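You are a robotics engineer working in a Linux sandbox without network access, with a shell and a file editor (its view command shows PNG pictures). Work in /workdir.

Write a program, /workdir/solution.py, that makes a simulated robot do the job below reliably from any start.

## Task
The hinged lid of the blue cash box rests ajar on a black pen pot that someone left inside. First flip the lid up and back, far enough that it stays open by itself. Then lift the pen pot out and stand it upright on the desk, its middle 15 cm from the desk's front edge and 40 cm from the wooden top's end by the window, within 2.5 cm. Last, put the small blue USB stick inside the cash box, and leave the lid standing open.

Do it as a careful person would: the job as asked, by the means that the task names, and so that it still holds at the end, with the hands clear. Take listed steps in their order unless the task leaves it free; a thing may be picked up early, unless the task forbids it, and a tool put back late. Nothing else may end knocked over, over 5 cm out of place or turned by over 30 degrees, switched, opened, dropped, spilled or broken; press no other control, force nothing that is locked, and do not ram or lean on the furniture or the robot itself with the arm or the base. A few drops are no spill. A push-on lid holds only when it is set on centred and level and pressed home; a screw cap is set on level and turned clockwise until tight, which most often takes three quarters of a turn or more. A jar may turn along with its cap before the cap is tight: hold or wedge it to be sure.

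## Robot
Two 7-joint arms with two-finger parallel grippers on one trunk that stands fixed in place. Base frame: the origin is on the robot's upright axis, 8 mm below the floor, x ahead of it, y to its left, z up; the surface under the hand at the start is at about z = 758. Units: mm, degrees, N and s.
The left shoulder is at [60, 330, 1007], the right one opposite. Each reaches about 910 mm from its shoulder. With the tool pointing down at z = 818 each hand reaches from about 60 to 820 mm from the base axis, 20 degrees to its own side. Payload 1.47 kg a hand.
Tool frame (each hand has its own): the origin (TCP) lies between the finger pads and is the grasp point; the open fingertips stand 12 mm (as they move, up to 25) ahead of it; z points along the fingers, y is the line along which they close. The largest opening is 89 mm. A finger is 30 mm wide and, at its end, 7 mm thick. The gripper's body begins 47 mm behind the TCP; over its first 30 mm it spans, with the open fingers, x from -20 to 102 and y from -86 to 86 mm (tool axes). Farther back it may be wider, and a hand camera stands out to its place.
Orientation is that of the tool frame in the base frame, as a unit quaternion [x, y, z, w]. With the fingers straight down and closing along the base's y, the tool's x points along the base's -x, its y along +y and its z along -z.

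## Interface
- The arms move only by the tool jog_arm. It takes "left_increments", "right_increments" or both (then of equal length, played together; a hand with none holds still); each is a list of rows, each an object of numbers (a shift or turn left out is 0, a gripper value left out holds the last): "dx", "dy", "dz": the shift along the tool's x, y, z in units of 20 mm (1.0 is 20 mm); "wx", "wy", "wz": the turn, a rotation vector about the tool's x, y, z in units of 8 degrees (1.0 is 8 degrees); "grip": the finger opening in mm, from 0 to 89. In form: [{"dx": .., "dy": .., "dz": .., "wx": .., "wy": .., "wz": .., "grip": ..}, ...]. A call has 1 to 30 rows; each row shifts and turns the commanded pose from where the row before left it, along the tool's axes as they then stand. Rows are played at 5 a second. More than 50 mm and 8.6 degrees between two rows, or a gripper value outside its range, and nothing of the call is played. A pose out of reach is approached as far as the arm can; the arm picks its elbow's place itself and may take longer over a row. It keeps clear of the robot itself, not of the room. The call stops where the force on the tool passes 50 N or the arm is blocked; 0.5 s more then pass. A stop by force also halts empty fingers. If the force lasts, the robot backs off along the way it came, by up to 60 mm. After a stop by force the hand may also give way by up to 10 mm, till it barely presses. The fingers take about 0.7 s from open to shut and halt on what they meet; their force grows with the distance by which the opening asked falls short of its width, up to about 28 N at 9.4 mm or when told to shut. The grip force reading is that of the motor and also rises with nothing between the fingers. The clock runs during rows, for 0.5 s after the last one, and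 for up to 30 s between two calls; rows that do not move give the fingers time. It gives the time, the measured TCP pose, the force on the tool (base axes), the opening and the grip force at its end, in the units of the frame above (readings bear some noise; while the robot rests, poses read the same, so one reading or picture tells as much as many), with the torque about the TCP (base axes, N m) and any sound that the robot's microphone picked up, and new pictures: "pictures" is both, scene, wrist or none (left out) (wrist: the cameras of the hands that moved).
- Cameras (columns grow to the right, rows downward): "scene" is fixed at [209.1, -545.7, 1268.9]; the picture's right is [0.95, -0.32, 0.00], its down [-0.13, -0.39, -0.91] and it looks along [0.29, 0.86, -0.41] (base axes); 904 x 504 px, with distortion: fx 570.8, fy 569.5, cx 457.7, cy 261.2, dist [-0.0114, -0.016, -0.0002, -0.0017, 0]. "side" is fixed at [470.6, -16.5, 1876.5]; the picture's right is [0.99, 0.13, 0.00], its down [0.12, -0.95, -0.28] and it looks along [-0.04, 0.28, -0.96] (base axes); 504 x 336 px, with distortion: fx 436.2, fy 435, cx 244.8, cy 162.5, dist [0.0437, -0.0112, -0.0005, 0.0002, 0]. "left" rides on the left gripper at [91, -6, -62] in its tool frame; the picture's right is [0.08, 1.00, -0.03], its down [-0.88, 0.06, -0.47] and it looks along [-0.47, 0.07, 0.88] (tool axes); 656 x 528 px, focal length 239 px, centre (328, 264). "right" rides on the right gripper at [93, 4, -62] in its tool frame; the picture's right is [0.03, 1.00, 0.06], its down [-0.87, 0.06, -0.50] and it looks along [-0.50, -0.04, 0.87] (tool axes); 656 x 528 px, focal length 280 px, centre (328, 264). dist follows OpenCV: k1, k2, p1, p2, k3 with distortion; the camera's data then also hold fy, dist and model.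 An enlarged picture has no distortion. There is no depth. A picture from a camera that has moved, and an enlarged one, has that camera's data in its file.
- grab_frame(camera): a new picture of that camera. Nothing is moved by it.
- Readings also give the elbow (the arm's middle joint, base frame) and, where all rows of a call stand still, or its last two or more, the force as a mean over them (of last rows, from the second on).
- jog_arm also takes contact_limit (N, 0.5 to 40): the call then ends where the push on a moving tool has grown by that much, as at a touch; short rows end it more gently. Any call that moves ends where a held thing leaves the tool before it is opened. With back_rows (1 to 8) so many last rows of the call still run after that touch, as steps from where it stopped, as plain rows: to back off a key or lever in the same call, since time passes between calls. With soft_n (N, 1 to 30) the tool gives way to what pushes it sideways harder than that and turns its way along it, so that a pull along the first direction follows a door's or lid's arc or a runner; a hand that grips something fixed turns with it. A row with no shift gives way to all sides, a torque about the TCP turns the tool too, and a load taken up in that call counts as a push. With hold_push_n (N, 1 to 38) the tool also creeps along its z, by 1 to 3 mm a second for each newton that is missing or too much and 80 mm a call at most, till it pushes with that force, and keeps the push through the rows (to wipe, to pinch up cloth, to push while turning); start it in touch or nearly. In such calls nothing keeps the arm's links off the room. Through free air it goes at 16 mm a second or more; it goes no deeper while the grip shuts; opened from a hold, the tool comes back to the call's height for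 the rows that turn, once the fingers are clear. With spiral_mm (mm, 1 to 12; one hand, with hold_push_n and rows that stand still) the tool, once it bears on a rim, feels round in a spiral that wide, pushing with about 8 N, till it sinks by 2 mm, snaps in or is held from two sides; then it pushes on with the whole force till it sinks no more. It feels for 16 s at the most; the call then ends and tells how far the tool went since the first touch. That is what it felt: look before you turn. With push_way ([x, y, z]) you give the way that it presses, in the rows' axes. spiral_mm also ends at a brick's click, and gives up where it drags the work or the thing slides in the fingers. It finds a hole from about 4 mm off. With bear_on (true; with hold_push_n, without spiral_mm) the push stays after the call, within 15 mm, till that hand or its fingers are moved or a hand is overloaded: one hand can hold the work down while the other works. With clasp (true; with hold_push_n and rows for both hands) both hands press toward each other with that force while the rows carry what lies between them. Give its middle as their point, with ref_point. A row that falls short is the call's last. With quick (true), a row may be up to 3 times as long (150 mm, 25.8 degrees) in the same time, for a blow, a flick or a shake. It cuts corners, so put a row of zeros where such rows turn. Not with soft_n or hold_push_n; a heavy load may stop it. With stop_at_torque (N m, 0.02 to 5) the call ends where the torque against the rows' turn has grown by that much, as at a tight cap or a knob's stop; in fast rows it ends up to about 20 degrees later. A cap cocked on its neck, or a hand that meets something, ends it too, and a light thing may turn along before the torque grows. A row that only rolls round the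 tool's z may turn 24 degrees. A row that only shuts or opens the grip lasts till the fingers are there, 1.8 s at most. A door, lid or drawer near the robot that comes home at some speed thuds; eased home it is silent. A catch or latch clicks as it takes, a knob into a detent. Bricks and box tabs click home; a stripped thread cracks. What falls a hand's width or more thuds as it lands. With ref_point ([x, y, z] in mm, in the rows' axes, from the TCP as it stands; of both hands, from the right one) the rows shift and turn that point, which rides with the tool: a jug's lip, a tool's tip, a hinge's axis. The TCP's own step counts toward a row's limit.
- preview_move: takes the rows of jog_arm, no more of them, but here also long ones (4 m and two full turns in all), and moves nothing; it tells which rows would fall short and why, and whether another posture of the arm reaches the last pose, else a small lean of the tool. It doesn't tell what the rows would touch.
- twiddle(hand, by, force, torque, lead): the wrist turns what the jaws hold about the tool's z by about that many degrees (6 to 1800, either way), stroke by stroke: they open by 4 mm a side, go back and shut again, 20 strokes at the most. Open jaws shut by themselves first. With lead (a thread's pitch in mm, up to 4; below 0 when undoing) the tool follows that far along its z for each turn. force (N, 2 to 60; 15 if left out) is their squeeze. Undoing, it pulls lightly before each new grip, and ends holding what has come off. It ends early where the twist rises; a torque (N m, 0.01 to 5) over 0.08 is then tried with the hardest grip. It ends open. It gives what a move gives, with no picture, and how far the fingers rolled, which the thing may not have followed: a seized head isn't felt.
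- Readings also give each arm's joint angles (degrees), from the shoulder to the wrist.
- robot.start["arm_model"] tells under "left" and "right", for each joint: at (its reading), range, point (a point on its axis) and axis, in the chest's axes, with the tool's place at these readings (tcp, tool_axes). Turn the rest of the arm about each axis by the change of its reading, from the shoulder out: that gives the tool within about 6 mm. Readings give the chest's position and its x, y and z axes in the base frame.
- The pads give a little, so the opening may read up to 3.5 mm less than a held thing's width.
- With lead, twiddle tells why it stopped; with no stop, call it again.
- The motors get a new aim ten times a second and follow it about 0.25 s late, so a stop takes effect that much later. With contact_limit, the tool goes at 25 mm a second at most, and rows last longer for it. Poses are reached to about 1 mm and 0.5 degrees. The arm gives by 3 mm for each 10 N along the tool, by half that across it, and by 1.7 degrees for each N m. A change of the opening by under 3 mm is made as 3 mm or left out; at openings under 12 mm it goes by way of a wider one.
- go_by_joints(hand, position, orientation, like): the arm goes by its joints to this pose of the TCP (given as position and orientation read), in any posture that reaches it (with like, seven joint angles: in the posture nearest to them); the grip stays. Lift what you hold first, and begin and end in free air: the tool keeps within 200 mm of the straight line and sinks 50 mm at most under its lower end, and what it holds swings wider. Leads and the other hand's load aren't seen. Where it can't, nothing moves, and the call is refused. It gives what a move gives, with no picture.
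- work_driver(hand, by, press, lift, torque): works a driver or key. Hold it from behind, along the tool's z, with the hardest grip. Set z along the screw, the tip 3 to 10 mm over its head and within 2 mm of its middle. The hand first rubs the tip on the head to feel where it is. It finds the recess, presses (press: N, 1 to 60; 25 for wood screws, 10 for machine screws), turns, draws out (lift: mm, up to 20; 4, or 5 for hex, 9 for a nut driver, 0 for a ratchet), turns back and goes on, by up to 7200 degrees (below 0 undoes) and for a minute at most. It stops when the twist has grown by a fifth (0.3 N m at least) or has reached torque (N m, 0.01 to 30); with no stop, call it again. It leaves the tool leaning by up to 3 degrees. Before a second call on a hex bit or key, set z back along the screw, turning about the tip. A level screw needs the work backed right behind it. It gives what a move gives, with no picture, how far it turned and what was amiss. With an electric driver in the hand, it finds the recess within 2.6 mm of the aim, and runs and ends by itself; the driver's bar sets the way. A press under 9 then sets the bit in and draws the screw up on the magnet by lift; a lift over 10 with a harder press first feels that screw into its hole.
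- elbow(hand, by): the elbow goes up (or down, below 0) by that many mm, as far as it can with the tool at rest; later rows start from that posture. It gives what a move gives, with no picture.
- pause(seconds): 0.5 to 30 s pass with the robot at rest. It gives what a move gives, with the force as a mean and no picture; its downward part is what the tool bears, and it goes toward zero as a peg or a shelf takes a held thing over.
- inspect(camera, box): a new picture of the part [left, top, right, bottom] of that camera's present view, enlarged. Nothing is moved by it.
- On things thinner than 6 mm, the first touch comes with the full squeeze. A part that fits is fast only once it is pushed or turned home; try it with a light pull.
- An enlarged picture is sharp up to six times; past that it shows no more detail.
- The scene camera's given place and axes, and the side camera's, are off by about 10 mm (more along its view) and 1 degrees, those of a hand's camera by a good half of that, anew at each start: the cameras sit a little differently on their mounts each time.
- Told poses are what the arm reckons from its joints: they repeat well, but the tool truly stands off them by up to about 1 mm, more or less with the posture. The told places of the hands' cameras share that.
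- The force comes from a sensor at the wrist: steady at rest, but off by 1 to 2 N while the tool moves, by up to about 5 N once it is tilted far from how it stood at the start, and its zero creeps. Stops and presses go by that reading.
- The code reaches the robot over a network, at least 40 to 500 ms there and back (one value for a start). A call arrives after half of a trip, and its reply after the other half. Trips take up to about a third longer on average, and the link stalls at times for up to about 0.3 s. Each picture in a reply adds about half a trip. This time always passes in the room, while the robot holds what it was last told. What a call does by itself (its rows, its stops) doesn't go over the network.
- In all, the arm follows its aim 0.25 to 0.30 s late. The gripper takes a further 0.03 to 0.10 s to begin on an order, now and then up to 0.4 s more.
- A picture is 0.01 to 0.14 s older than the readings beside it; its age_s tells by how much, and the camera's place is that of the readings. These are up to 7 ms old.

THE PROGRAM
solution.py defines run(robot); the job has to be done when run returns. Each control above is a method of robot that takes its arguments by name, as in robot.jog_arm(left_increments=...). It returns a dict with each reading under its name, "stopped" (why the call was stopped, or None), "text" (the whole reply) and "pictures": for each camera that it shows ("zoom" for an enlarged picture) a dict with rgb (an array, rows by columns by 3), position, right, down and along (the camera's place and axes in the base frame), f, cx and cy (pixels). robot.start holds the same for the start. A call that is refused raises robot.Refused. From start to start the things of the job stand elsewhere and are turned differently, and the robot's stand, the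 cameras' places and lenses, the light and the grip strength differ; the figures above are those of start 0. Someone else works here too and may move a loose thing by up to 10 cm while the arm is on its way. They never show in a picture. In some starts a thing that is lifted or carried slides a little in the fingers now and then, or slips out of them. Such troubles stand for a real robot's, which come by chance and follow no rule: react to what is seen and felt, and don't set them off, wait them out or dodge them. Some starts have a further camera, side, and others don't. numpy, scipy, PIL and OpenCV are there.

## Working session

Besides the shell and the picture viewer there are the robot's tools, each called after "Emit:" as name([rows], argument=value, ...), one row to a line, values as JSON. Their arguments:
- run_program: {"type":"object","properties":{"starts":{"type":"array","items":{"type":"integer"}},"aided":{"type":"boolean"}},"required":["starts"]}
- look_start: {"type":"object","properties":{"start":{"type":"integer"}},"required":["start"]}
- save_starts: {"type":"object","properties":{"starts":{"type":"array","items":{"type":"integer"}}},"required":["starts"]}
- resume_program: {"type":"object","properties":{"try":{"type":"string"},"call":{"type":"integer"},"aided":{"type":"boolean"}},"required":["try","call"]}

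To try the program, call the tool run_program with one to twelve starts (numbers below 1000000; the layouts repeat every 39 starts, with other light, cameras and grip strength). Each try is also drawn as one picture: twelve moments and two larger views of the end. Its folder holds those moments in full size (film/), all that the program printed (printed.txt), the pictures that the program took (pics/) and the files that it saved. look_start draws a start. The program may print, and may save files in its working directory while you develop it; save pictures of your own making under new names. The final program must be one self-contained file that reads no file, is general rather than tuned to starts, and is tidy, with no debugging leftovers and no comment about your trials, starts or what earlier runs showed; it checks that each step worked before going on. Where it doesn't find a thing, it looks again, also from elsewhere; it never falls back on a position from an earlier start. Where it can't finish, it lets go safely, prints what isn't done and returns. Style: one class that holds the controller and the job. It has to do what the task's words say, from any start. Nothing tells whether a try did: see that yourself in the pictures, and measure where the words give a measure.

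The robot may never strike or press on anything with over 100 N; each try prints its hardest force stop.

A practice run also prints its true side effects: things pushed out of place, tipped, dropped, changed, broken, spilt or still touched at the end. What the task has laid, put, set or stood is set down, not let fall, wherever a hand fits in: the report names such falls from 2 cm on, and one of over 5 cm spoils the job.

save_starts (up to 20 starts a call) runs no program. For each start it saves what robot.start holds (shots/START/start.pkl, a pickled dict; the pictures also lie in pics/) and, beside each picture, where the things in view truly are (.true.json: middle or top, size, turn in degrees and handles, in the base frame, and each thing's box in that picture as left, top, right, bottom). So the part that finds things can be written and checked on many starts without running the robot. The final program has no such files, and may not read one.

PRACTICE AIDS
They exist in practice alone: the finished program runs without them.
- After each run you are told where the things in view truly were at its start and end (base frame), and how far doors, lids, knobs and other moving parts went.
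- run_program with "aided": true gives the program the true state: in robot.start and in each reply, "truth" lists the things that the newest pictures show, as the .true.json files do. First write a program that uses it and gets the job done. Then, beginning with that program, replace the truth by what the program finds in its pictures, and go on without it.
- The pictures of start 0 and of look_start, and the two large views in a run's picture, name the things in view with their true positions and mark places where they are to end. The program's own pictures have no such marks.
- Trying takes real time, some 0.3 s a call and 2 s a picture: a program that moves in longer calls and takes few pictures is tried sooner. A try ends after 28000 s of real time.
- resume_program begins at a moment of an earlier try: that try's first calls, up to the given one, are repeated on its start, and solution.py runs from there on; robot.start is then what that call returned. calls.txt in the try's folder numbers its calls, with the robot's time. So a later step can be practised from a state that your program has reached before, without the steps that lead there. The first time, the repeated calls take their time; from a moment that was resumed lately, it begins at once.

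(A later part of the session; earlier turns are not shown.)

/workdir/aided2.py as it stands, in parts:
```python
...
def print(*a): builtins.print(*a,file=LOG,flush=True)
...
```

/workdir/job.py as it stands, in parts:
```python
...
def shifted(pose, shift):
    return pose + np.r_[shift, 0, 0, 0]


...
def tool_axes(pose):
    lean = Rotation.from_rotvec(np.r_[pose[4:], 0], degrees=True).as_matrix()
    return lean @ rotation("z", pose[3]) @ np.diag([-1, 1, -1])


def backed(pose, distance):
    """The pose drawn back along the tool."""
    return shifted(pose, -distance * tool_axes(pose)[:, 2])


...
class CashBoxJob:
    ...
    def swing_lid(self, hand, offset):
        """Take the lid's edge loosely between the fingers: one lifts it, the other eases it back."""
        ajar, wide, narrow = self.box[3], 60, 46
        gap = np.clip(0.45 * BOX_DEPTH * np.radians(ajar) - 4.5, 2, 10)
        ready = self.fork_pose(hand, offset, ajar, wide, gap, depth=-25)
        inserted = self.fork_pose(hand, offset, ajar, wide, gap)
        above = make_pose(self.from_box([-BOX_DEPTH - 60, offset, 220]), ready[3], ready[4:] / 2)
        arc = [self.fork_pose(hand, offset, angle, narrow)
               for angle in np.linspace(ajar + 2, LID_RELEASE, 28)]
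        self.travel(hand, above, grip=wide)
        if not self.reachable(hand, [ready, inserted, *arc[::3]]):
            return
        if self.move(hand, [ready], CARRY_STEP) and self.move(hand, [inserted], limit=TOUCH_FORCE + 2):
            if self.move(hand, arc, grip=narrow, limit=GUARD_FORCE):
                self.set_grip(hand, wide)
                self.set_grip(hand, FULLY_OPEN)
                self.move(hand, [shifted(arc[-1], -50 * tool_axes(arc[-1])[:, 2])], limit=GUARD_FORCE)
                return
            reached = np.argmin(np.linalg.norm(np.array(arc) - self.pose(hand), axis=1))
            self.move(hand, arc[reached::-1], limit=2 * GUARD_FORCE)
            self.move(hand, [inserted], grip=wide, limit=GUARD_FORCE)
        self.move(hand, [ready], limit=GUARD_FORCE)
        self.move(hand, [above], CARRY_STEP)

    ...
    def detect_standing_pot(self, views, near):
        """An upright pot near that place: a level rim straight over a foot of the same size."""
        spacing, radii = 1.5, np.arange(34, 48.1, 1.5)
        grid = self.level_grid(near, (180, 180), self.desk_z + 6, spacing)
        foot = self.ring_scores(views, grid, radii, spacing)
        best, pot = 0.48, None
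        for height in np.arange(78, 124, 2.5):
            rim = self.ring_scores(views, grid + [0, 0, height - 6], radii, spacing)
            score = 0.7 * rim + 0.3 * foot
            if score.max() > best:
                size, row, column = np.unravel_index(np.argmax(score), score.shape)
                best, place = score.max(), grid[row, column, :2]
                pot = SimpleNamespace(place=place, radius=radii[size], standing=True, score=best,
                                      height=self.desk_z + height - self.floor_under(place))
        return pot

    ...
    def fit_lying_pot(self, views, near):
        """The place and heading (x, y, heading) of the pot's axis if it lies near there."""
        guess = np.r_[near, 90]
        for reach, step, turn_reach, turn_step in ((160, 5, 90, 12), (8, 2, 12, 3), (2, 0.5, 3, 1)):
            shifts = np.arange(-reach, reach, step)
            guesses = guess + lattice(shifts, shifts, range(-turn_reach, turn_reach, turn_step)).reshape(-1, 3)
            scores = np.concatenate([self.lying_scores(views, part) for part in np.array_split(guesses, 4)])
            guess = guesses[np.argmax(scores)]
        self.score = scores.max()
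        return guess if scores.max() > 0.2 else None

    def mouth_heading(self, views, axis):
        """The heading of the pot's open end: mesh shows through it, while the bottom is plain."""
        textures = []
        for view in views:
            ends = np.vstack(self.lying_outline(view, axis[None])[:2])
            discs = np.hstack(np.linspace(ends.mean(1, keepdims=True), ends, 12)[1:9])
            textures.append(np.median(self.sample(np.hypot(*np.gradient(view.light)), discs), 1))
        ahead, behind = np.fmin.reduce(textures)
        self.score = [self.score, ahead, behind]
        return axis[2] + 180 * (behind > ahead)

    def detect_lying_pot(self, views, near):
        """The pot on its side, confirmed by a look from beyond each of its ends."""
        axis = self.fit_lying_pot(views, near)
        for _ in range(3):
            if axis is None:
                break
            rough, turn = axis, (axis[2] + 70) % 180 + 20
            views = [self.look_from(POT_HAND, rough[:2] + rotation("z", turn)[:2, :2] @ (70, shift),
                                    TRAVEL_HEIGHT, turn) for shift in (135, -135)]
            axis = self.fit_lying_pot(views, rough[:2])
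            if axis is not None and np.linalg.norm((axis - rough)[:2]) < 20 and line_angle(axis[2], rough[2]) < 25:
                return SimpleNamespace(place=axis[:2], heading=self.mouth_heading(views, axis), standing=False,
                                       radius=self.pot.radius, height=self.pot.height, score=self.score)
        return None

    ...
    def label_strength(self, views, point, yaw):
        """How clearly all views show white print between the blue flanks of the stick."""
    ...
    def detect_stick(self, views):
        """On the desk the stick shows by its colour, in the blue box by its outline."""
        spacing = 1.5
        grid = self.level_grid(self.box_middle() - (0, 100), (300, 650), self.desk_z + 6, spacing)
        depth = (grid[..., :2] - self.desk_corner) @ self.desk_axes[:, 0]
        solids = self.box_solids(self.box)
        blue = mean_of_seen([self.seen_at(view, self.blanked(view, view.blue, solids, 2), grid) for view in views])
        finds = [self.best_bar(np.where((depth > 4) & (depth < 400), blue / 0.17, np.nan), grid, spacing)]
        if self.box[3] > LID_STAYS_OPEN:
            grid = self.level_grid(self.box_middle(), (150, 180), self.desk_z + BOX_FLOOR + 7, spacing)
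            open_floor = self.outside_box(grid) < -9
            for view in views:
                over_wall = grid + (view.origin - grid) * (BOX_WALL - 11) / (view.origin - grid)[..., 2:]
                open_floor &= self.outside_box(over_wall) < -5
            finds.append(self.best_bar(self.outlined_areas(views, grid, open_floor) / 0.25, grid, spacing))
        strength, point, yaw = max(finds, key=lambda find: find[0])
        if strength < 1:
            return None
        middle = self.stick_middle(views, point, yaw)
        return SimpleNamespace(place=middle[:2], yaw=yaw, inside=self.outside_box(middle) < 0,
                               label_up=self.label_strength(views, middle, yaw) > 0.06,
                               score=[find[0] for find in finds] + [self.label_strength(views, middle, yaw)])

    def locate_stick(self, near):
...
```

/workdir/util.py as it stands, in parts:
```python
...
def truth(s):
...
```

```bash
cd /workdir && python3 - <<'E'
s=open('job.py').read()
def rep(a,b):
    global s
    assert s.count(a)==1,(a,s.count(a))
    s=s.replace(a,b)
rep("standing=True, score=best,\n","standing=True,\n")
rep("        self.score = scores.max()\n","")
rep("        self.score = [self.score, ahead, behind]\n","")
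rep("height=self.pot.height, score=self.score)","height=self.pot.height)")
rep("""> 0.06,
                               score=[find[0] for find in finds] + [self.label_strength(views, middle, yaw)])""","> 0.06)")
rep("[shifted(arc[-1], -50 * tool_axes(arc[-1])[:, 2])]","[backed(arc[-1], 50)]")
open('job.py','w').write(s)
E
awk 'length>112 {print FILENAME": "FNR": "length}' job.py; python3 -m pyflakes job.py 2>&1 | head; python3 - <<'E'
import re,ast
s=open('/workdir/job.py').read()
t=ast.parse(s)
names=[n.name for n in ast.walk(t) if isinstance(n,ast.FunctionDef)]+re.findall(r'\b[A-Z][A-Z_]{3,}\b',s)
for n in sorted(set(names)):
    c=len(re.findall(r'\b'+n+r'\b',s))
    if c<2: print('unused',n)
E
grep -n -i -E "score|truth|debug|trial|start [0-9]|earlier|TODO" job.py | cut -c1-140
```

```text
job.py: 362: 114
job.py: 451: 115
job.py: 452: 118
job.py: 539: 120
job.py: 548: 116
job.py: 610: 114
job.py: 939: 115
job.py: 946: 114
job.py: 980: 116
job.py: 989: 113
job.py: 997: 113
job.py: 1006: 115
python3.13: No module named pyflakes
unused INTER_LINEAR
unused MORPH_CLOSE
unused MORPH_ELLIPSE
unused __init__
688:        def residuals(trial, noise):
689:            error = self.triangulate(views, trial, pairs, rays)[1] * weight / noise
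690:            return np.r_[np.sign(error) * np.sqrt(np.log1p(error ** 2)), trial / spread]
811:        def misses(trial, edges):
812:            corners = np.vstack(self.box_solids(trial))
815:                for view, (blends, pixels, normals, found) in zip(views, edges)] + [[100 * (trial[4] - 1)]])
856:    def ring_scores(self, views, grid, radii, spacing):
861:        scores = []
865:            scores.append(sum(cv2.filter2D(part(field).astype(np.float32), -1, part(kernel).astype(np.float32),
867:        return np.array(scores)
873:        foot = self.ring_scores(views, grid, radii, spacing)
876:            rim = self.ring_scores(views, grid + [0, 0, height - 6], radii, spacing)
877:            score = 0.7 * rim + 0.3 * foot
878:            if score.max() > best:
879:                size, row, column = np.unravel_index(np.argmax(score), score.shape)
880:                best, place = score.max(), grid[row, column, :2]
897:    def lying_scores(self, views, guesses):
915:            scores = np.concatenate([self.lying_scores(views, part) for part in np.array_split(guesses, 4)])
916:            guess = guesses[np.argmax(scores)]
917:        return guess if scores.max() > 0.2 else None
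960:        scores = []
967:            scores.append(np.nan_to_num(contrast) * (np.isfinite(around).sum(0) >= 3))
968:        scores = np.array(scores)
969:        peak = grid.reshape(-1, 3)[np.argmax(scores.max(0))]
970:        weights = np.maximum(scores - 0.8 * scores.max(), 1e-12) * (np.linalg.norm(grid - peak, axis=-1) < 20)
972:        return scores.max(), np.tensordot(weights.sum(0), grid, 2) / weights.sum(), yaw
```

```bash
cd /workdir && sed -i 's/\btrial\b/guess/g' job.py && sed -n '686,692p;809,817p' job.py && cp job.py solution.py && cp job.py job_v5.py && python3 -c "import solution"
```

```text
        pairs, rays, weight = pairs[sane], rays[sane], 500 / depths.sum(0)[sane]

        def residuals(guess, noise):
            error = self.triangulate(views, guess, pairs, rays)[1] * weight / noise
            return np.r_[np.sign(error) * np.sqrt(np.log1p(error ** 2)), guess / spread]

        for noise in (5, 1.5, 0.5):
    def fit_box(self, views, box):
        """Draw the box's outline onto the pictures' edges. Returns the share that fits, and the box."""
        def misses(guess, edges):
            corners = np.vstack(self.box_solids(guess))
            return np.concatenate([
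                np.where(found, ((self.project(view, blends @ corners) - pixels) * normals).sum(1), 10)
                for view, (blends, pixels, normals, found) in zip(views, edges)] + [[100 * (guess[4] - 1)]])

        for reach in (24, 16, 10, 6, 4):
```

Emit:
run_program(starts=[2029,2031,2033,2035,2037,2039,2041,2043,2045,2047,2049,2051], aided=false)

```text
start 2029: the program ran to its end; ended at 202 s after 101 calls; force stops 0; side effects: none; picture: runs/029_start2029/film.png
truly, at the start (base frame, mm): cash box lid middle [467.0, -88.0, 853.0], turned to 19.8 degrees (shut 0.0, open 105.0); pen pot middle [424.0, -85.0, 803.0], turned -94.0 degrees; left desk end top [570.0, 364.0, 748.0], turned -91.0 degrees; usb stick middle [437.0, -316.0, 752.0], turned -91.0 degrees; cash box key middle [352.0, -80.0, 780.0], turned to 0.0 degrees (shut 0.0, open 90.0); cash box middle [457.0, -87.0, 774.0], turned -94.0 degrees
truly, at the end (base frame, mm): cash box lid middle [587.0, -96.0, 882.0], turned to 105.0 degrees (shut 0.0, open 105.0); pen pot middle [446.0, 222.0, 799.0], turned -93.0 degrees; left desk end top [570.0, 364.0, 748.0], turned -91.0 degrees; usb stick middle [447.0, -106.0, 756.0], turned -94.0 degrees; cash box top [457.0, -87.0, 752.0], turned -94.0 degrees; cash box key middle [352.0, -80.0, 780.0], turned to 0.0 degrees (shut 0.0, open 90.0); cash box middle [457.0, -87.0, 774.0], turned -94.0 degrees; order form bottom sheet middle [663.0, -447.0, 748.0], its own corners [[563.0, -367.0, 748.0], [554.0, -515.0, 748.0], [763.0, -527.0, 748.0], [772.0, -380.0, 748.0]], 100% lying open; order form top sheet middle [666.0, -443.0, 748.0], its own corners [[568.0, -360.0, 748.0], [555.0, -508.0, 748.0], [764.0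, -526.0, 748.0], [777.0, -379.0, 748.0]], 100% lying open
truly, parts that move: cash box lid turns from 0 (shut) to 105 (open) degrees: 19.8 at the start, 19.8 to 105 on the way, 105 at the end; cash box key turns from 0 (shut) to 90 (open) degrees: 0 at the start, 0 to 0 on the way, 0 at the end; drawer key turns from 0 (shut) to 90 (open) degrees: 0 at the start, 0 to 0 on the way, 0 at the end; desk lamp switch slides from 0 (shut) to 2 (open) mm: -0 at the start, -0 to -0 on the way, -0 at the end; top drawer slides from 0 (shut) to 350 (open) mm: 0 at the start, 0 to 0 on the way, 0 at the end
Done: the lid stands open, the pen pot is on its place, the stick is in the box.

start 2031: the program ran to its end; ended at 199 s after 102 calls; force stops 0; side effects: none; picture: runs/029_start2031/film.png
truly, at the start (base frame, mm): cash box lid middle [495.0, 22.0, 842.0], turned to 11.3 degrees (shut 0.0, open 105.0); pen pot middle [456.0, 17.0, 798.0], turned -82.0 degrees; left desk end top [567.0, 479.0, 748.0], turned -86.0 degrees; usb stick middle [571.0, -176.0, 753.0], turned 154.0 degrees; cash box top [491.0, 21.0, 752.0], turned -83.0 degrees; cash box key middle [387.0, 8.0, 781.0], turned to 0.0 degrees (shut 0.0, open 90.0); cash box middle [491.0, 21.0, 775.0], turned -83.0 degrees
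truly, at the end (base frame, mm): cash box lid middle [620.0, 38.0, 883.0], turned to 105.0 degrees (shut 0.0, open 105.0); pen pot middle [457.0, 325.0, 794.0], turned -82.0 degrees; left desk end top [567.0, 479.0, 748.0], turned -86.0 degrees; usb stick middle [485.0, 1.0, 757.0], turned -82.0 degrees; cash box top [492.0, 21.0, 753.0], turned -83.0 degrees; grey stapler lever middle [516.0, -622.0, 792.0], turned to -0.0 degrees (shut 0.0, open 10.0); grey stapler tray middle [518.0, -619.0, 775.0], slid to 0.2 (shut 0.0, open 82.0); cash box middle [492.0, 21.0, 775.0], turned -83.0 degrees; cash box key middle [387.0, 8.0, 781.0], turned to 0.0 degrees (shut 0.0, open 90.0); grey stapler middle [512.0, -629.0, 764.0], turned -28.0 degrees
truly, parts that move: cash box lid turns from 0 (shut) to 105 (open) degrees: 11.3 at the start, 11.3 to 105 on the way, 105 at the end; cash box key turns from 0 (shut) to 90 (open) degrees: 0 at the start, 0 to 0 on the way, 0 at the end; grey stapler lever turns from 0 (shut) to 10 (open) degrees: -0 at the start, -0 to -0 on the way, -0 at the end; grey stapler tray slides from 0 (shut) to 82 (open) mm: 0.2 at the start, 0.2 to 0.2 on the way, 0.2 at the end; grey stapler magazine turns from 0 (shut) to 6 (open) degrees: 0 at the start, 0 to 0 on the way, 0 at the end; drawer key turns from 0 (shut) to 90 (open) degrees: 0 at the start, 0 to 0 on the way, 0 at the end; top drawer slides from 0 (shut) to 350 (open) mm: 0 at the start, 0 to 0 on the way, 0 at the end
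Done: the lid stands open, the pen pot is on its place, the stick is in the box.

start 2033: the program ran to its end; ended at 183 s after 101 calls; force stops 0; side effects: none; picture: runs/029_start2033/film.png
truly, at the start (base frame, mm): cash box lid middle [387.0, 62.0, 855.0], turned to 17.9 degrees (shut 0.0, open 105.0); pen pot middle [345.0, 60.0, 808.0], turned -87.0 degrees; left desk end top [451.0, 506.0, 753.0], turned -86.0 degrees; usb stick middle [377.0, -105.0, 757.0], turned 5.0 degrees; cash box top [378.0, 62.0, 757.0], turned -87.0 degrees; cash box key middle [273.0, 56.0, 786.0], turned to 0.0 degrees (shut 0.0, open 90.0); cash box middle [378.0, 62.0, 779.0], turned -87.0 degrees
truly, at the end (base frame, mm): cash box lid middle [508.0, 70.0, 887.0], turned to 105.0 degrees (shut 0.0, open 105.0); pen pot middle [341.0, 352.0, 804.0], turned -89.0 degrees; left desk end top [451.0, 506.0, 753.0], turned -86.0 degrees; usb stick middle [371.0, 40.0, 761.0], turned 4.0 degrees; cash box top [378.0, 62.0, 757.0], turned -87.0 degrees; grey stapler lever middle [379.0, -602.0, 797.0], turned to -0.0 degrees (shut 0.0, open 10.0); grey stapler middle [373.0, -598.0, 769.0], turned -123.0 degrees; order form bottom sheet middle [608.0, -295.0, 753.0], its own corners [[501.0, -223.0, 753.0], [504.0, -371.0, 753.0], [714.0, -367.0, 753.0], [711.0, -219.0, 753.0]], 100% lying open; order form top sheet middle [610.0, -291.0, 753.0], its own corners [[506.0, -216.0, 753.0], [505.0, -364.0, 753.0], [715.0, -366.0, 753.0], [716.0, -218.0, 753.0]], 100% lying open; cash box key middle [273.0, 56.0, 786.0], turned to 0.0 degrees (shut 0.0, open 90.0); cash box middle [378.0, 62.0, 779.0], turned -87.0 degrees; delivery note middle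 [628.0, -490.0, 753.0], its own corners [[513.0, -433.0, 753.0], [535.0, -579.0, 753.0], [742.0, -548.0, 753.0], [720.0, -401.0, 753.0]], 100% lying open
truly, parts that move: cash box lid turns from 0 (shut) to 105 (open) degrees: 17.9 at the start, 17.9 to 105 on the way, 105 at the end; cash box key turns from 0 (shut) to 90 (open) degrees: 0 at the start, 0 to 0 on the way, 0 at the end; grey stapler release button slides from 0 (shut) to 3 (open) mm: -0 at the start, -0 to -0 on the way, -0 at the end; grey stapler lever turns from 0 (shut) to 10 (open) degrees: -0 at the start, -0 to -0 on the way, -0 at the end; grey stapler magazine turns from 0 (shut) to 6 (open) degrees: 0 at the start, 0 to 0 on the way, 0 at the end; grey stapler tray slides from 0 (shut) to 82 (open) mm: 0.2 at the start, 0.2 to 0.2 on the way, 0.2 at the end; top drawer slides from 0 (shut) to 350 (open) mm: 0 at the start, 0 to 0 on the way, 0 at the end
Done: the lid stands open, the pen pot is on its place, the stick is in the box.

start 2035: the program ran to its end; ended at 289 s after 129 calls; force stops 0; side effects: none; picture: runs/029_start2035/film.png
truly, at the start (base frame, mm): cash box lid middle [497.0, -101.0, 857.0], turned to 19.0 degrees (shut 0.0, open 105.0); pen pot middle [453.0, -97.0, 808.0], turned -96.0 degrees; left desk end top [630.0, 328.0, 753.0], turned -96.0 degrees; usb stick middle [386.0, -514.0, 757.0], turned 19.0 degrees; cash box top [487.0, -100.0, 757.0], turned -95.0 degrees; cash box key middle [382.0, -91.0, 786.0], turned to 0.0 degrees (shut 0.0, open 90.0); cash box middle [487.0, -100.0, 779.0], turned -95.0 degrees
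truly, at the end (base frame, mm): cash box lid middle [616.0, -111.0, 887.0], turned to 105.0 degrees (shut 0.0, open 105.0); pen pot middle [496.0, 192.0, 804.0], turned -95.0 degrees; left desk end top [630.0, 328.0, 753.0], turned -96.0 degrees; usb stick middle [477.0, -121.0, 761.0], turned 85.0 degrees; cash box top [487.0, -100.0, 757.0], turned -95.0 degrees; cash box key middle [382.0, -91.0, 786.0], turned to 0.0 degrees (shut 0.0, open 90.0); cash box middle [487.0, -100.0, 779.0], turned -95.0 degrees; order form bottom sheet middle [651.0, -488.0, 753.0], its own corners [[558.0, -399.0, 753.0], [536.0, -546.0, 753.0], [744.0, -577.0, 753.0], [766.0, -431.0, 753.0]], 100% lying open; order form top sheet middle [655.0, -485.0, 753.0], its own corners [[564.0, -393.0, 753.0], [538.0, -539.0, 753.0], [745.0, -576.0, 753.0], [771.0, -430.0, 753.0]], 100% lying open; invoice bottom sheet middle [676.0, -300.0, 753.0], its own corners [[573.0, -223.0, 753.0], [569.0, -371.0, 753.0], [779.0, -377.0, 753.0], [783.0, -229.0, 753.0]], 100% lying open; invoice top sheet middle [680.0, -296.0, 753.0], its own corners [[579.0, -217.0, 753.0], [571.0, -364.0, 753.0], [780.0, -376.0, 753.0], [788.0, -228.0, 753.0]], 100% lying open
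truly, parts that move: cash box lid turns from 0 (shut) to 105 (open) degrees: 19 at the start, 19 to 105 on the way, 105 at the end; cash box key turns from 0 (shut) to 90 (open) degrees: 0 at the start, 0 to 0 on the way, 0 at the end; grey stapler lever turns from 0 (shut) to 10 (open) degrees: -0 at the start, -0 to -0 on the way, -0 at the end; grey stapler tray slides from 0 (shut) to 82 (open) mm: 0.2 at the start, 0.2 to 0.2 on the way, 0.2 at the end; drawer key turns from 0 (shut) to 90 (open) degrees: 0 at the start, 0 to 0 on the way, 0 at the end; desk lamp switch slides from 0 (shut) to 2 (open) mm: -0 at the start, -0 to -0 on the way, -0 at the end; top drawer slides from 0 (shut) to 350 (open) mm: 0 at the start, 0 to 0 on the way, 0 at the end; letter scale tare button slides from 0 (shut) to 2 (open) mm: -0 at the start, -0 to -0 on the way, -0 at the end
Done: the lid stands open, the pen pot is on its place, the stick is in the box.

start 2037: the program ran to its end; ended at 194 s after 101 calls; force stops 0; side effects: none; picture: runs/029_start2037/film.png
truly, at the start (base frame, mm): cash box lid middle [521.0, 46.0, 857.0], turned to 17.5 degrees (shut 0.0, open 105.0); pen pot middle [478.0, 54.0, 811.0], turned -101.0 degrees; left desk end top [660.0, 480.0, 755.0], turned -95.0 degrees; usb stick middle [385.0, -119.0, 760.0], turned 6.0 degrees; cash box key middle [409.0, 67.0, 788.0], turned to 0.0 degrees (shut 0.0, open 90.0); cash box middle [512.0, 48.0, 782.0], turned -101.0 degrees
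truly, at the end (base frame, mm): cash box lid middle [640.0, 23.0, 889.0], turned to 105.0 degrees (shut 0.0, open 105.0); pen pot middle [526.0, 345.0, 806.0], turned -100.0 degrees; left desk end top [660.0, 480.0, 755.0], turned -95.0 degrees; usb stick middle [499.0, 29.0, 764.0], turned 79.0 degrees; cash box top [512.0, 48.0, 759.0], turned -101.0 degrees; cash box key middle [409.0, 67.0, 788.0], turned to 0.0 degrees (shut 0.0, open 90.0); cash box middle [512.0, 48.0, 782.0], turned -101.0 degrees; grey stapler lever middle [398.0, -684.0, 799.0], turned to -0.0 degrees (shut 0.0, open 10.0); grey stapler middle [391.0, -680.0, 771.0], turned -122.0 degrees
truly, parts that move: cash box lid turns from 0 (shut) to 105 (open) degrees: 17.5 at the start, 17.5 to 105 on the way, 105 at the end; cash box key turns from 0 (shut) to 90 (open) degrees: 0 at the start, 0 to 0 on the way, 0 at the end; grey stapler release button slides from 0 (shut) to 3 (open) mm: -0 at the start, -0 to -0 on the way, -0 at the end; grey stapler lever turns from 0 (shut) to 10 (open) degrees: -0 at the start, -0 to -0 on the way, -0 at the end; grey stapler magazine turns from 0 (shut) to 6 (open) degrees: 0 at the start, 0 to 0 on the way, 0 at the end; grey stapler tray slides from 0 (shut) to 82 (open) mm: 0.2 at the start, 0.2 to 0.2 on the way, 0.2 at the end
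Done: the lid stands open, the pen pot is on its place, the stick is in the box.

start 2039: the program ran to its end; ended at 219 s after 101 calls; force stops 0; side effects: none; picture: runs/029_start2039/film.png
truly, at the start (base frame, mm): cash box lid middle [460.0, 88.0, 839.0], turned to 11.6 degrees (shut 0.0, open 105.0); pen pot middle [426.0, 87.0, 795.0], turned -88.0 degrees; left desk end top [553.0, 533.0, 746.0], turned -88.0 degrees; usb stick middle [321.0, -32.0, 750.0], turned 4.0 degrees; cash box key middle [350.0, 87.0, 778.0], turned to 0.0 degrees (shut 0.0, open 90.0); cash box middle [456.0, 88.0, 772.0], turned -89.0 degrees
truly, at the end (base frame, mm): cash box lid middle [586.0, 90.0, 880.0], turned to 105.0 degrees (shut 0.0, open 105.0); pen pot middle [437.0, 385.0, 791.0], turned -87.0 degrees; left desk end top [553.0, 533.0, 746.0], turned -88.0 degrees; usb stick middle [448.0, 68.0, 754.0], turned 91.0 degrees; cash box top [456.0, 88.0, 750.0], turned -89.0 degrees; grey stapler lever middle [490.0, -585.0, 789.0], turned to -0.0 degrees (shut 0.0, open 10.0); grey stapler tray middle [493.0, -582.0, 772.0], slid to 0.2 (shut 0.0, open 82.0); grey stapler middle [486.0, -591.0, 762.0], turned -36.0 degrees; cash box key middle [350.0, 87.0, 779.0], turned to 0.0 degrees (shut 0.0, open 90.0); cash box middle [456.0, 88.0, 772.0], turned -89.0 degrees
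truly, parts that move: cash box lid turns from 0 (shut) to 105 (open) degrees: 11.6 at the start, 11.6 to 105 on the way, 105 at the end; cash box key turns from 0 (shut) to 90 (open) degrees: 0 at the start, 0 to 0 on the way, 0 at the end; grey stapler lever turns from 0 (shut) to 10 (open) degrees: -0 at the start, -0 to -0 on the way, -0 at the end; grey stapler tray slides from 0 (shut) to 82 (open) mm: 0.2 at the start, 0.2 to 0.2 on the way, 0.2 at the end; grey stapler magazine turns from 0 (shut) to 6 (open) degrees: 0 at the start, 0 to 0 on the way, 0 at the end; top drawer slides from 0 (shut) to 350 (open) mm: 0 at the start, 0 to 0 on the way, 0 at the end
Done: the lid stands open, the pen pot is on its place, the stick is in the box.

start 2041: the program ran to its end; ended at 185 s after 100 calls; force stops 0; side effects: none; picture: runs/029_start2041/film.png
truly, at the start (base frame, mm): cash box lid middle [447.0, -76.0, 841.0], turned to 14.1 degrees (shut 0.0, open 105.0); pen pot middle [408.0, -71.0, 795.0], turned -97.0 degrees; left desk end top [566.0, 352.0, 743.0], turned -93.0 degrees; usb stick middle [291.0, -457.0, 748.0], turned -90.0 degrees; cash box top [441.0, -75.0, 747.0], turned -96.0 degrees; cash box key middle [336.0, -64.0, 776.0], turned to 0.0 degrees (shut 0.0, open 90.0); cash box middle [441.0, -75.0, 770.0], turned -96.0 degrees
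truly, at the end (base frame, mm): cash box lid middle [570.0, -89.0, 877.0], turned to 105.0 degrees (shut 0.0, open 105.0); pen pot middle [438.0, 214.0, 791.0], turned -95.0 degrees; left desk end top [566.0, 352.0, 743.0], turned -93.0 degrees; usb stick middle [430.0, -95.0, 752.0], turned -96.0 degrees; cash box top [441.0, -75.0, 747.0], turned -96.0 degrees; cash box key middle [336.0, -64.0, 776.0], turned to 0.0 degrees (shut 0.0, open 90.0); cash box middle [441.0, -75.0, 770.0], turned -96.0 degrees; order form bottom sheet middle [630.0, -461.0, 743.0], its own corners [[532.0, -378.0, 743.0], [518.0, -525.0, 743.0], [727.0, -545.0, 743.0], [742.0, -398.0, 743.0]], 100% lying open; order form top sheet middle [633.0, -458.0, 744.0], its own corners [[538.0, -371.0, 744.0], [520.0, -518.0, 744.0], [728.0, -544.0, 744.0], [746.0, -397.0, 744.0]], 100% lying open; invoice bottom sheet middle [645.0, -272.0, 743.0], its own corners [[538.0, -201.0, 743.0], [542.0, -349.0, 743.0], [752.0, -343.0, 743.0], [748.0, -195.0, 743.0]], 100% lying open; invoice top sheet middle [648.0, -268.0, 744.0], its own corners [[543.0, -194.0, 744.0], [543.0, -342.0, 744.0], [753.0, -342.0, 744.0], [753.0, -194.0, 744.0]], 100% lying open
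truly, parts that move: cash box lid turns from 0 (shut) to 105 (open) degrees: 14.1 at the start, 14.1 to 105 on the way, 105 at the end; cash box key turns from 0 (shut) to 90 (open) degrees: 0 at the start, 0 to 0 on the way, 0 at the end; drawer key turns from 0 (shut) to 90 (open) degrees: 0 at the start, 0 to 0 on the way, 0 at the end; desk lamp switch slides from 0 (shut) to 2 (open) mm: -0 at the start, -0 to -0 on the way, -0 at the end; top drawer slides from 0 (shut) to 350 (open) mm: 0 at the start, 0 to 0 on the way, 0 at the end; grey stapler release button slides from 0 (shut) to 3 (open) mm: -0 at the start, -0 to -0 on the way, -0 at the end; grey stapler lever turns from 0 (shut) to 10 (open) degrees: -0 at the start, -0 to -0 on the way, -0 at the end
Done: the lid stands open, the pen pot is on its place, the stick is in the box.

start 2043: the program ran to its end; ended at 320 s after 147 calls; force stops 0; side effects: none; picture: runs/029_start2043/film.png
truly, at the start (base frame, mm): cash box lid middle [477.0, -8.0, 859.0], turned to 17.3 degrees (shut 0.0, open 105.0); pen pot middle [435.0, -3.0, 811.0], turned -99.0 degrees; left desk end top [610.0, 426.0, 757.0], turned -96.0 degrees; usb stick middle [442.0, -470.0, 762.0], turned -87.0 degrees; cash box key middle [364.0, 5.0, 790.0], turned to 0.0 degrees (shut 0.0, open 90.0); cash box middle [469.0, -7.0, 783.0], turned -97.0 degrees
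truly, at the end (base frame, mm): cash box lid middle [598.0, -23.0, 891.0], turned to 105.0 degrees (shut 0.0, open 105.0); pen pot middle [475.0, 295.0, 807.0], turned -99.0 degrees; left desk end top [610.0, 426.0, 757.0], turned -96.0 degrees; usb stick middle [457.0, -26.0, 766.0], turned -97.0 degrees; cash box top [469.0, -7.0, 761.0], turned -97.0 degrees; order form bottom sheet middle [627.0, -390.0, 757.0], its own corners [[535.0, -301.0, 757.0], [512.0, -447.0, 757.0], [720.0, -479.0, 757.0], [742.0, -333.0, 757.0]], 100% lying open; grey stapler lever middle [368.0, -662.0, 801.0], turned to -0.0 degrees (shut 0.0, open 10.0); order form top sheet middle [631.0, -386.0, 757.0], its own corners [[541.0, -295.0, 758.0], [514.0, -440.0, 757.0], [721.0, -478.0, 757.0], [747.0, -332.0, 757.0]], 100% lying open; cash box key middle [364.0, 5.0, 790.0], turned to 0.0 degrees (shut 0.0, open 90.0); grey stapler tray middle [372.0, -664.0, 784.0], slid to 0.2 (shut 0.0, open 82.0); cash box middle [469.0, -7.0, 784.0], turned -97.0 degrees; grey stapler middle [361.0, -659.0, 773.0], turned -114.0 degrees
truly, parts that move: cash box lid turns from 0 (shut) to 105 (open) degrees: 17.3 at the start, 17.3 to 105 on the way, 105 at the end; cash box key turns from 0 (shut) to 90 (open) degrees: 0 at the start, 0 to 0 on the way, 0 at the end; grey stapler lever turns from 0 (shut) to 10 (open) degrees: -0 at the start, -0 to -0 on the way, -0 at the end; grey stapler magazine turns from 0 (shut) to 6 (open) degrees: 0 at the start, 0 to 0 on the way, 0 at the end; grey stapler tray slides from 0 (shut) to 82 (open) mm: 0.2 at the start, 0.2 to 0.2 on the way, 0.2 at the end; grey stapler release button slides from 0 (shut) to 3 (open) mm: -0 at the start, -0 to -0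 on the way, -0 at the end; letter scale tare button slides from 0 (shut) to 2 (open) mm: -0 at the start, -0 to -0 on the way, -0 at the end
Done: the lid stands open, the pen pot is on its place, the stick is in the box.

start 2045: the program ran to its end; ended at 185 s after 101 calls; force stops 0; side effects: none; picture: runs/029_start2045/film.png
truly, at the start (base frame, mm): cash box lid middle [490.0, 43.0, 854.0], turned to 19.9 degrees (shut 0.0, open 105.0); pen pot middle [445.0, 52.0, 805.0], turned -101.0 degrees; left desk end top [608.0, 481.0, 748.0], turned -92.0 degrees; usb stick middle [373.0, -213.0, 753.0], turned -131.0 degrees; cash box top [480.0, 45.0, 752.0], turned -101.0 degrees; cash box key middle [376.0, 64.0, 781.0], turned to 0.0 degrees (shut 0.0, open 90.0); cash box middle [480.0, 45.0, 775.0], turned -101.0 degrees
truly, at the end (base frame, mm): cash box lid middle [608.0, 21.0, 882.0], turned to 105.0 degrees (shut 0.0, open 105.0); pen pot middle [480.0, 342.0, 801.0], turned -99.0 degrees; left desk end top [608.0, 481.0, 748.0], turned -92.0 degrees; usb stick middle [467.0, 27.0, 757.0], turned -100.0 degrees; cash box top [480.0, 45.0, 752.0], turned -100.0 degrees; grey stapler lever middle [401.0, -636.0, 792.0], turned to -0.0 degrees (shut 0.0, open 10.0); cash box key middle [377.0, 64.0, 781.0], turned to 0.0 degrees (shut 0.0, open 90.0); grey stapler middle [396.0, -630.0, 764.0], turned -137.0 degrees; cash box middle [480.0, 45.0, 775.0], turned -100.0 degrees; order form bottom sheet middle [683.0, -332.0, 749.0], its own corners [[584.0, -249.0, 749.0], [572.0, -397.0, 749.0], [781.0, -414.0, 749.0], [794.0, -267.0, 749.0]], 100% lying open; order form top sheet middle [686.0, -328.0, 749.0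], its own corners [[590.0, -243.0, 749.0], [573.0, -390.0, 749.0], [782.0, -413.0, 749.0], [798.0, -266.0, 749.0]], 100% lying open
truly, parts that move: cash box lid turns from 0 (shut) to 105 (open) degrees: 19.9 at the start, 19.9 to 105 on the way, 105 at the end; cash box key turns from 0 (shut) to 90 (open) degrees: 0 at the start, 0 to 0 on the way, 0 at the end; grey stapler lever turns from 0 (shut) to 10 (open) degrees: -0 at the start, -0 to -0 on the way, -0 at the end; grey stapler release button slides from 0 (shut) to 3 (open) mm: -0 at the start, -0 to -0 on the way, -0 at the end; grey stapler magazine turns from 0 (shut) to 6 (open) degrees: 0 at the start, 0 to 0 on the way, 0 at the end; drawer key turns from 0 (shut) to 90 (open) degrees: 0 at the start, 0 to 0 on the way, 0 at the end; top drawer slides from 0 (shut) to 350 (open) mm: 0 at the start, 0 to 0 on the way, 0 at the end
Done: the lid stands open, the pen pot is on its place, the stick is in the box.

start 2047: the program ran to its end; ended at 186 s after 102 calls; force stops 0; side effects: none; picture: runs/029_start2047/film.png
truly, at the start (base frame, mm): cash box lid middle [452.0, -49.0, 858.0], turned to 18.1 degrees (shut 0.0, open 105.0); pen pot middle [410.0, -44.0, 810.0], turned -97.0 degrees; left desk end top [590.0, 376.0, 755.0], turned -95.0 degrees; usb stick middle [473.0, -426.0, 759.0], turned -96.0 degrees; cash box top [443.0, -48.0, 759.0], turned -97.0 degrees; cash box key middle [339.0, -36.0, 788.0], turned to 0.0 degrees (shut 0.0, open 90.0); cash box middle [443.0, -48.0, 782.0], turned -97.0 degrees
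truly, at the end (base frame, mm): cash box lid middle [572.0, -63.0, 889.0], turned to 105.0 degrees (shut 0.0, open 105.0); pen pot middle [456.0, 244.0, 806.0], turned -96.0 degrees; left desk end top [590.0, 376.0, 755.0], turned -95.0 degrees; usb stick middle [430.0, -67.0, 763.0], turned -97.0 degrees; cash box top [443.0, -48.0, 759.0], turned -97.0 degrees; order form bottom sheet middle [620.0, -440.0, 755.0], its own corners [[526.0, -352.0, 755.0], [506.0, -498.0, 755.0], [714.0, -528.0, 755.0], [734.0, -381.0, 755.0]], 100% lying open; order form top sheet middle [623.0, -436.0, 756.0], its own corners [[532.0, -346.0, 756.0], [508.0, -492.0, 756.0], [715.0, -526.0, 756.0], [739.0, -380.0, 756.0]], 100% lying open; cash box key middle [338.0, -35.0, 788.0], turned to 0.0 degrees (shut 0.0, open 90.0); cash box middle [443.0, -48.0, 782.0], turned -97.0 degrees; invoice bottom sheet middle [643.0, -251.0, 755.0], its own corners [[539.0, -175.0, 755.0], [537.0, -323.0, 755.0], [747.0, -327.0, 755.0], [749.0, -179.0, 755.0]], 100% lying open; invoice top sheet middle [646.0, -247.0, 756.0], its own corners [[545.0, -169.0, 756.0], [538.0, -317.0, 756.0], [748.0, -326.0, 756.0], [754.0, -178.0, 756.0]], 100% lying open
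truly, parts that move: cash box lid turns from 0 (shut) to 105 (open) degrees: 18.1 at the start, 18.1 to 105 on the way, 105 at the end; cash box key turns from 0 (shut) to 90 (open) degrees: 0 at the start, 0 to 0 on the way, 0 at the end; grey stapler lever turns from 0 (shut) to 10 (open) degrees: -0 at the start, -0 to -0 on the way, -0 at the end; grey stapler magazine turns from 0 (shut) to 6 (open) degrees: 0 at the start, 0 to 0 on the way, 0 at the end; grey stapler tray slides from 0 (shut) to 82 (open) mm: 0.2 at the start, 0.2 to 0.2 on the way, 0.2 at the end; drawer key turns from 0 (shut) to 90 (open) degrees: 0 at the start, 0 to 0 on the way, 0 at the end; top drawer slides from 0 (shut) to 350 (open) mm: 0 at the start, 0 to 0 on the way, 0 at the end; grey stapler release button slides from 0 (shut) to 3 (open) mm: -0 at the start, -0 to -0 on the way, -0 at the end
Done: the lid stands open, the pen pot is on its place, the stick is in the box.

start 2049: the program ran to its end; ended at 182 s after 100 calls; force stops 0; side effects: none; picture: runs/029_start2049/film.png
truly, at the start (base frame, mm): cash box lid middle [482.0, -104.0, 852.0], turned to 17.3 degrees (shut 0.0, open 105.0); pen pot middle [441.0, -105.0, 804.0], turned -88.0 degrees; left desk end top [604.0, 323.0, 750.0], turned -94.0 degrees; usb stick middle [486.0, -485.0, 754.0], turned 48.0 degrees; cash box key middle [369.0, -106.0, 783.0], turned to 0.0 degrees (shut 0.0, open 90.0)
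truly, at the end (base frame, mm): cash box lid middle [604.0, -103.0, 884.0], turned to 105.0 degrees (shut 0.0, open 105.0); pen pot middle [476.0, 187.0, 800.0], turned -87.0 degrees; left desk end top [604.0, 323.0, 750.0], turned -94.0 degrees; usb stick middle [464.0, -126.0, 758.0], turned 91.0 degrees; cash box top [474.0, -105.0, 754.0], turned -89.0 degrees; cash box key middle [369.0, -106.0, 783.0], turned to 0.0 degrees (shut 0.0, open 90.0); cash box middle [474.0, -105.0, 776.0], turned -89.0 degrees; order form bottom sheet middle [660.0, -491.0, 750.0], its own corners [[564.0, -406.0, 750.0], [548.0, -553.0, 750.0], [757.0, -576.0, 750.0], [772.0, -428.0, 750.0]], 100% lying open; order form top sheet middle [663.0, -487.0, 750.0], its own corners [[569.0, -400.0, 750.0], [550.0, -546.0, 750.0], [758.0, -574.0, 750.0], [777.0, -428.0, 750.0]], 100% lying open; invoice bottom sheet middle [677.0, -301.0, 750.0], its own corners [[571.0, -229.0, 750.0], [573.0, -377.0, 750.0], [783.0, -374.0, 750.0], [781.0, -226.0, 750.0]], 100% lying open; invoice top sheet middle [680.0, -298.0, 750.0], its own corners [[576.0, -223.0, 750.0], [575.0, -370.0, 750.0], [785.0, -373.0, 750.0], [786.0, -225.0, 750.0]], 100% lying open
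truly, parts that move: cash box lid turns from 0 (shut) to 105 (open) degrees: 17.3 at the start, 17.3 to 105 on the way, 105 at the end; cash box key turns from 0 (shut) to 90 (open) degrees: 0 at the start, 0 to 0 on the way, 0 at the end; desk lamp switch slides from 0 (shut) to 2 (open) mm: -0 at the start, -0 to -0 on the way, -0 at the end; top drawer slides from 0 (shut) to 350 (open) mm: 0 at the start, 0 to 0 on the way, 0 at the end; grey stapler lever turns from 0 (shut) to 10 (open) degrees: -0 at the start, -0 to -0 on the way, -0 at the end; grey stapler magazine turns from 0 (shut) to 6 (open) degrees: 0 at the start, 0 to 0 on the way, 0 at the end; grey stapler tray slides from 0 (shut) to 82 (open) mm: 0.2 at the start, 0.2 to 0.2 on the way, 0.2 at the end
Done: the lid stands open, the pen pot is on its place, the stick is in the box.

start 2051: the program ran to its end; ended at 182 s after 100 calls; force stops 0; side effects: none; picture: runs/029_start2051/film.png
truly, at the start (base frame, mm): cash box lid middle [490.0, 69.0, 841.0], turned to 13.5 degrees (shut 0.0, open 105.0); pen pot middle [450.0, 67.0, 797.0], turned -86.0 degrees; left desk end top [555.0, 520.0, 745.0], turned -87.0 degrees; usb stick middle [523.0, -149.0, 750.0], turned 90.0 degrees; cash box top [485.0, 69.0, 749.0], turned -87.0 degrees; cash box key middle [379.0, 63.0, 778.0], turned to 0.0 degrees (shut 0.0, open 90.0); cash box middle [485.0, 69.0, 771.0], turned -87.0 degrees
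truly, at the end (base frame, mm): cash box lid middle [614.0, 77.0, 879.0], turned to 105.0 degrees (shut 0.0, open 105.0); pen pot middle [440.0, 369.0, 793.0], turned -84.0 degrees; left desk end top [555.0, 520.0, 745.0], turned -87.0 degrees; usb stick middle [477.0, 47.0, 754.0], turned 94.0 degrees; cash box top [485.0, 69.0, 749.0], turned -87.0 degrees; grey stapler lever middle [441.0, -636.0, 789.0], turned to -0.0 degrees (shut 0.0, open 10.0); grey stapler middle [433.0, -636.0, 761.0], turned -93.0 degrees; cash box key middle [379.0, 63.0, 778.0], turned to 0.0 degrees (shut 0.0, open 90.0); cash box middle [485.0, 69.0, 772.0], turned -87.0 degrees
truly, parts that move: cash box lid turns from 0 (shut) to 105 (open) degrees: 13.5 at the start, 13.5 to 105 on the way, 105 at the end; cash box key turns from 0 (shut) to 90 (open) degrees: 0 at the start, 0 to 0 on the way, 0 at the end; grey stapler lever turns from 0 (shut) to 10 (open) degrees: -0 at the start, -0 to -0 on the way, -0 at the end; grey stapler magazine turns from 0 (shut) to 6 (open) degrees: 0 at the start, 0 to 0 on the way, 0 at the end; grey stapler tray slides from 0 (shut) to 82 (open) mm: 0.2 at the start, 0.2 to 0.2 on the way, 0.2 at the end; drawer key turns from 0 (shut) to 90 (open) degrees: 0 at the start, 0 to 0 on the way, 0 at the end; top drawer slides from 0 (shut) to 350 (open) mm: 0 at the start, 0 to 0 on the way, 0 at the end
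Done: the lid stands open, the pen pot is on its place, the stick is in the box.
```

```bash
cd /workdir && cat > meas.py <<'E'
import sys,numpy as np
from util import truth
a=list(map(int,sys.argv[1:]))
print({s:round(float(np.linalg.norm(truth(s)['goal'][:2]-(x,y))),1) for s,x,y in zip(a[::3],a[1::3],a[2::3])})
E
python3 meas.py 2029 446 222 2031 457 325 2033 341 352 2035 496 192 2037 526 345 2039 437 385 2041 438 214 2043 475 295 2045 480 342 2047 456 244 2049 476 187 2051 440 369; ls runs/029_start2043; sed -n '50,60p' runs/029_start2043/calls.txt | cut -c1-200; grep -c "left the tool" runs/029_*/calls.txt
```

```text
{2029: 2.4, 2031: 0.5, 2033: 0.5, 2035: 3.4, 2037: 1.7, 2039: 1.6, 2041: 1.6, 2043: 1.7, 2045: 4.0, 2047: 3.5, 2049: 2.3, 2051: 3.0}
calls.txt
film
film.png
pics
printed.txt
solution.py
50 109.8 s jog_arm
51 111.6 s jog_arm
52 115.2 s jog_arm
53 116.9 s jog_arm
54 121.1 s jog_arm
55 122.7 s jog_arm
56 124.6 s jog_arm
57 127.8 s jog_arm
58 130.0 s jog_arm
59 130.4 s grab_frame
60 133.5 s jog_arm
runs/029_start2029/calls.txt:0
runs/029_start2031/calls.txt:0
runs/029_start2033/calls.txt:0
runs/029_start2035/calls.txt:0
runs/029_start2037/calls.txt:0
runs/029_start2039/calls.txt:0
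runs/029_start2041/calls.txt:0
runs/029_start2043/calls.txt:0
runs/029_start2045/calls.txt:0
runs/029_start2047/calls.txt:0
runs/029_start2049/calls.txt:0
runs/029_start2051/calls.txt:0
```

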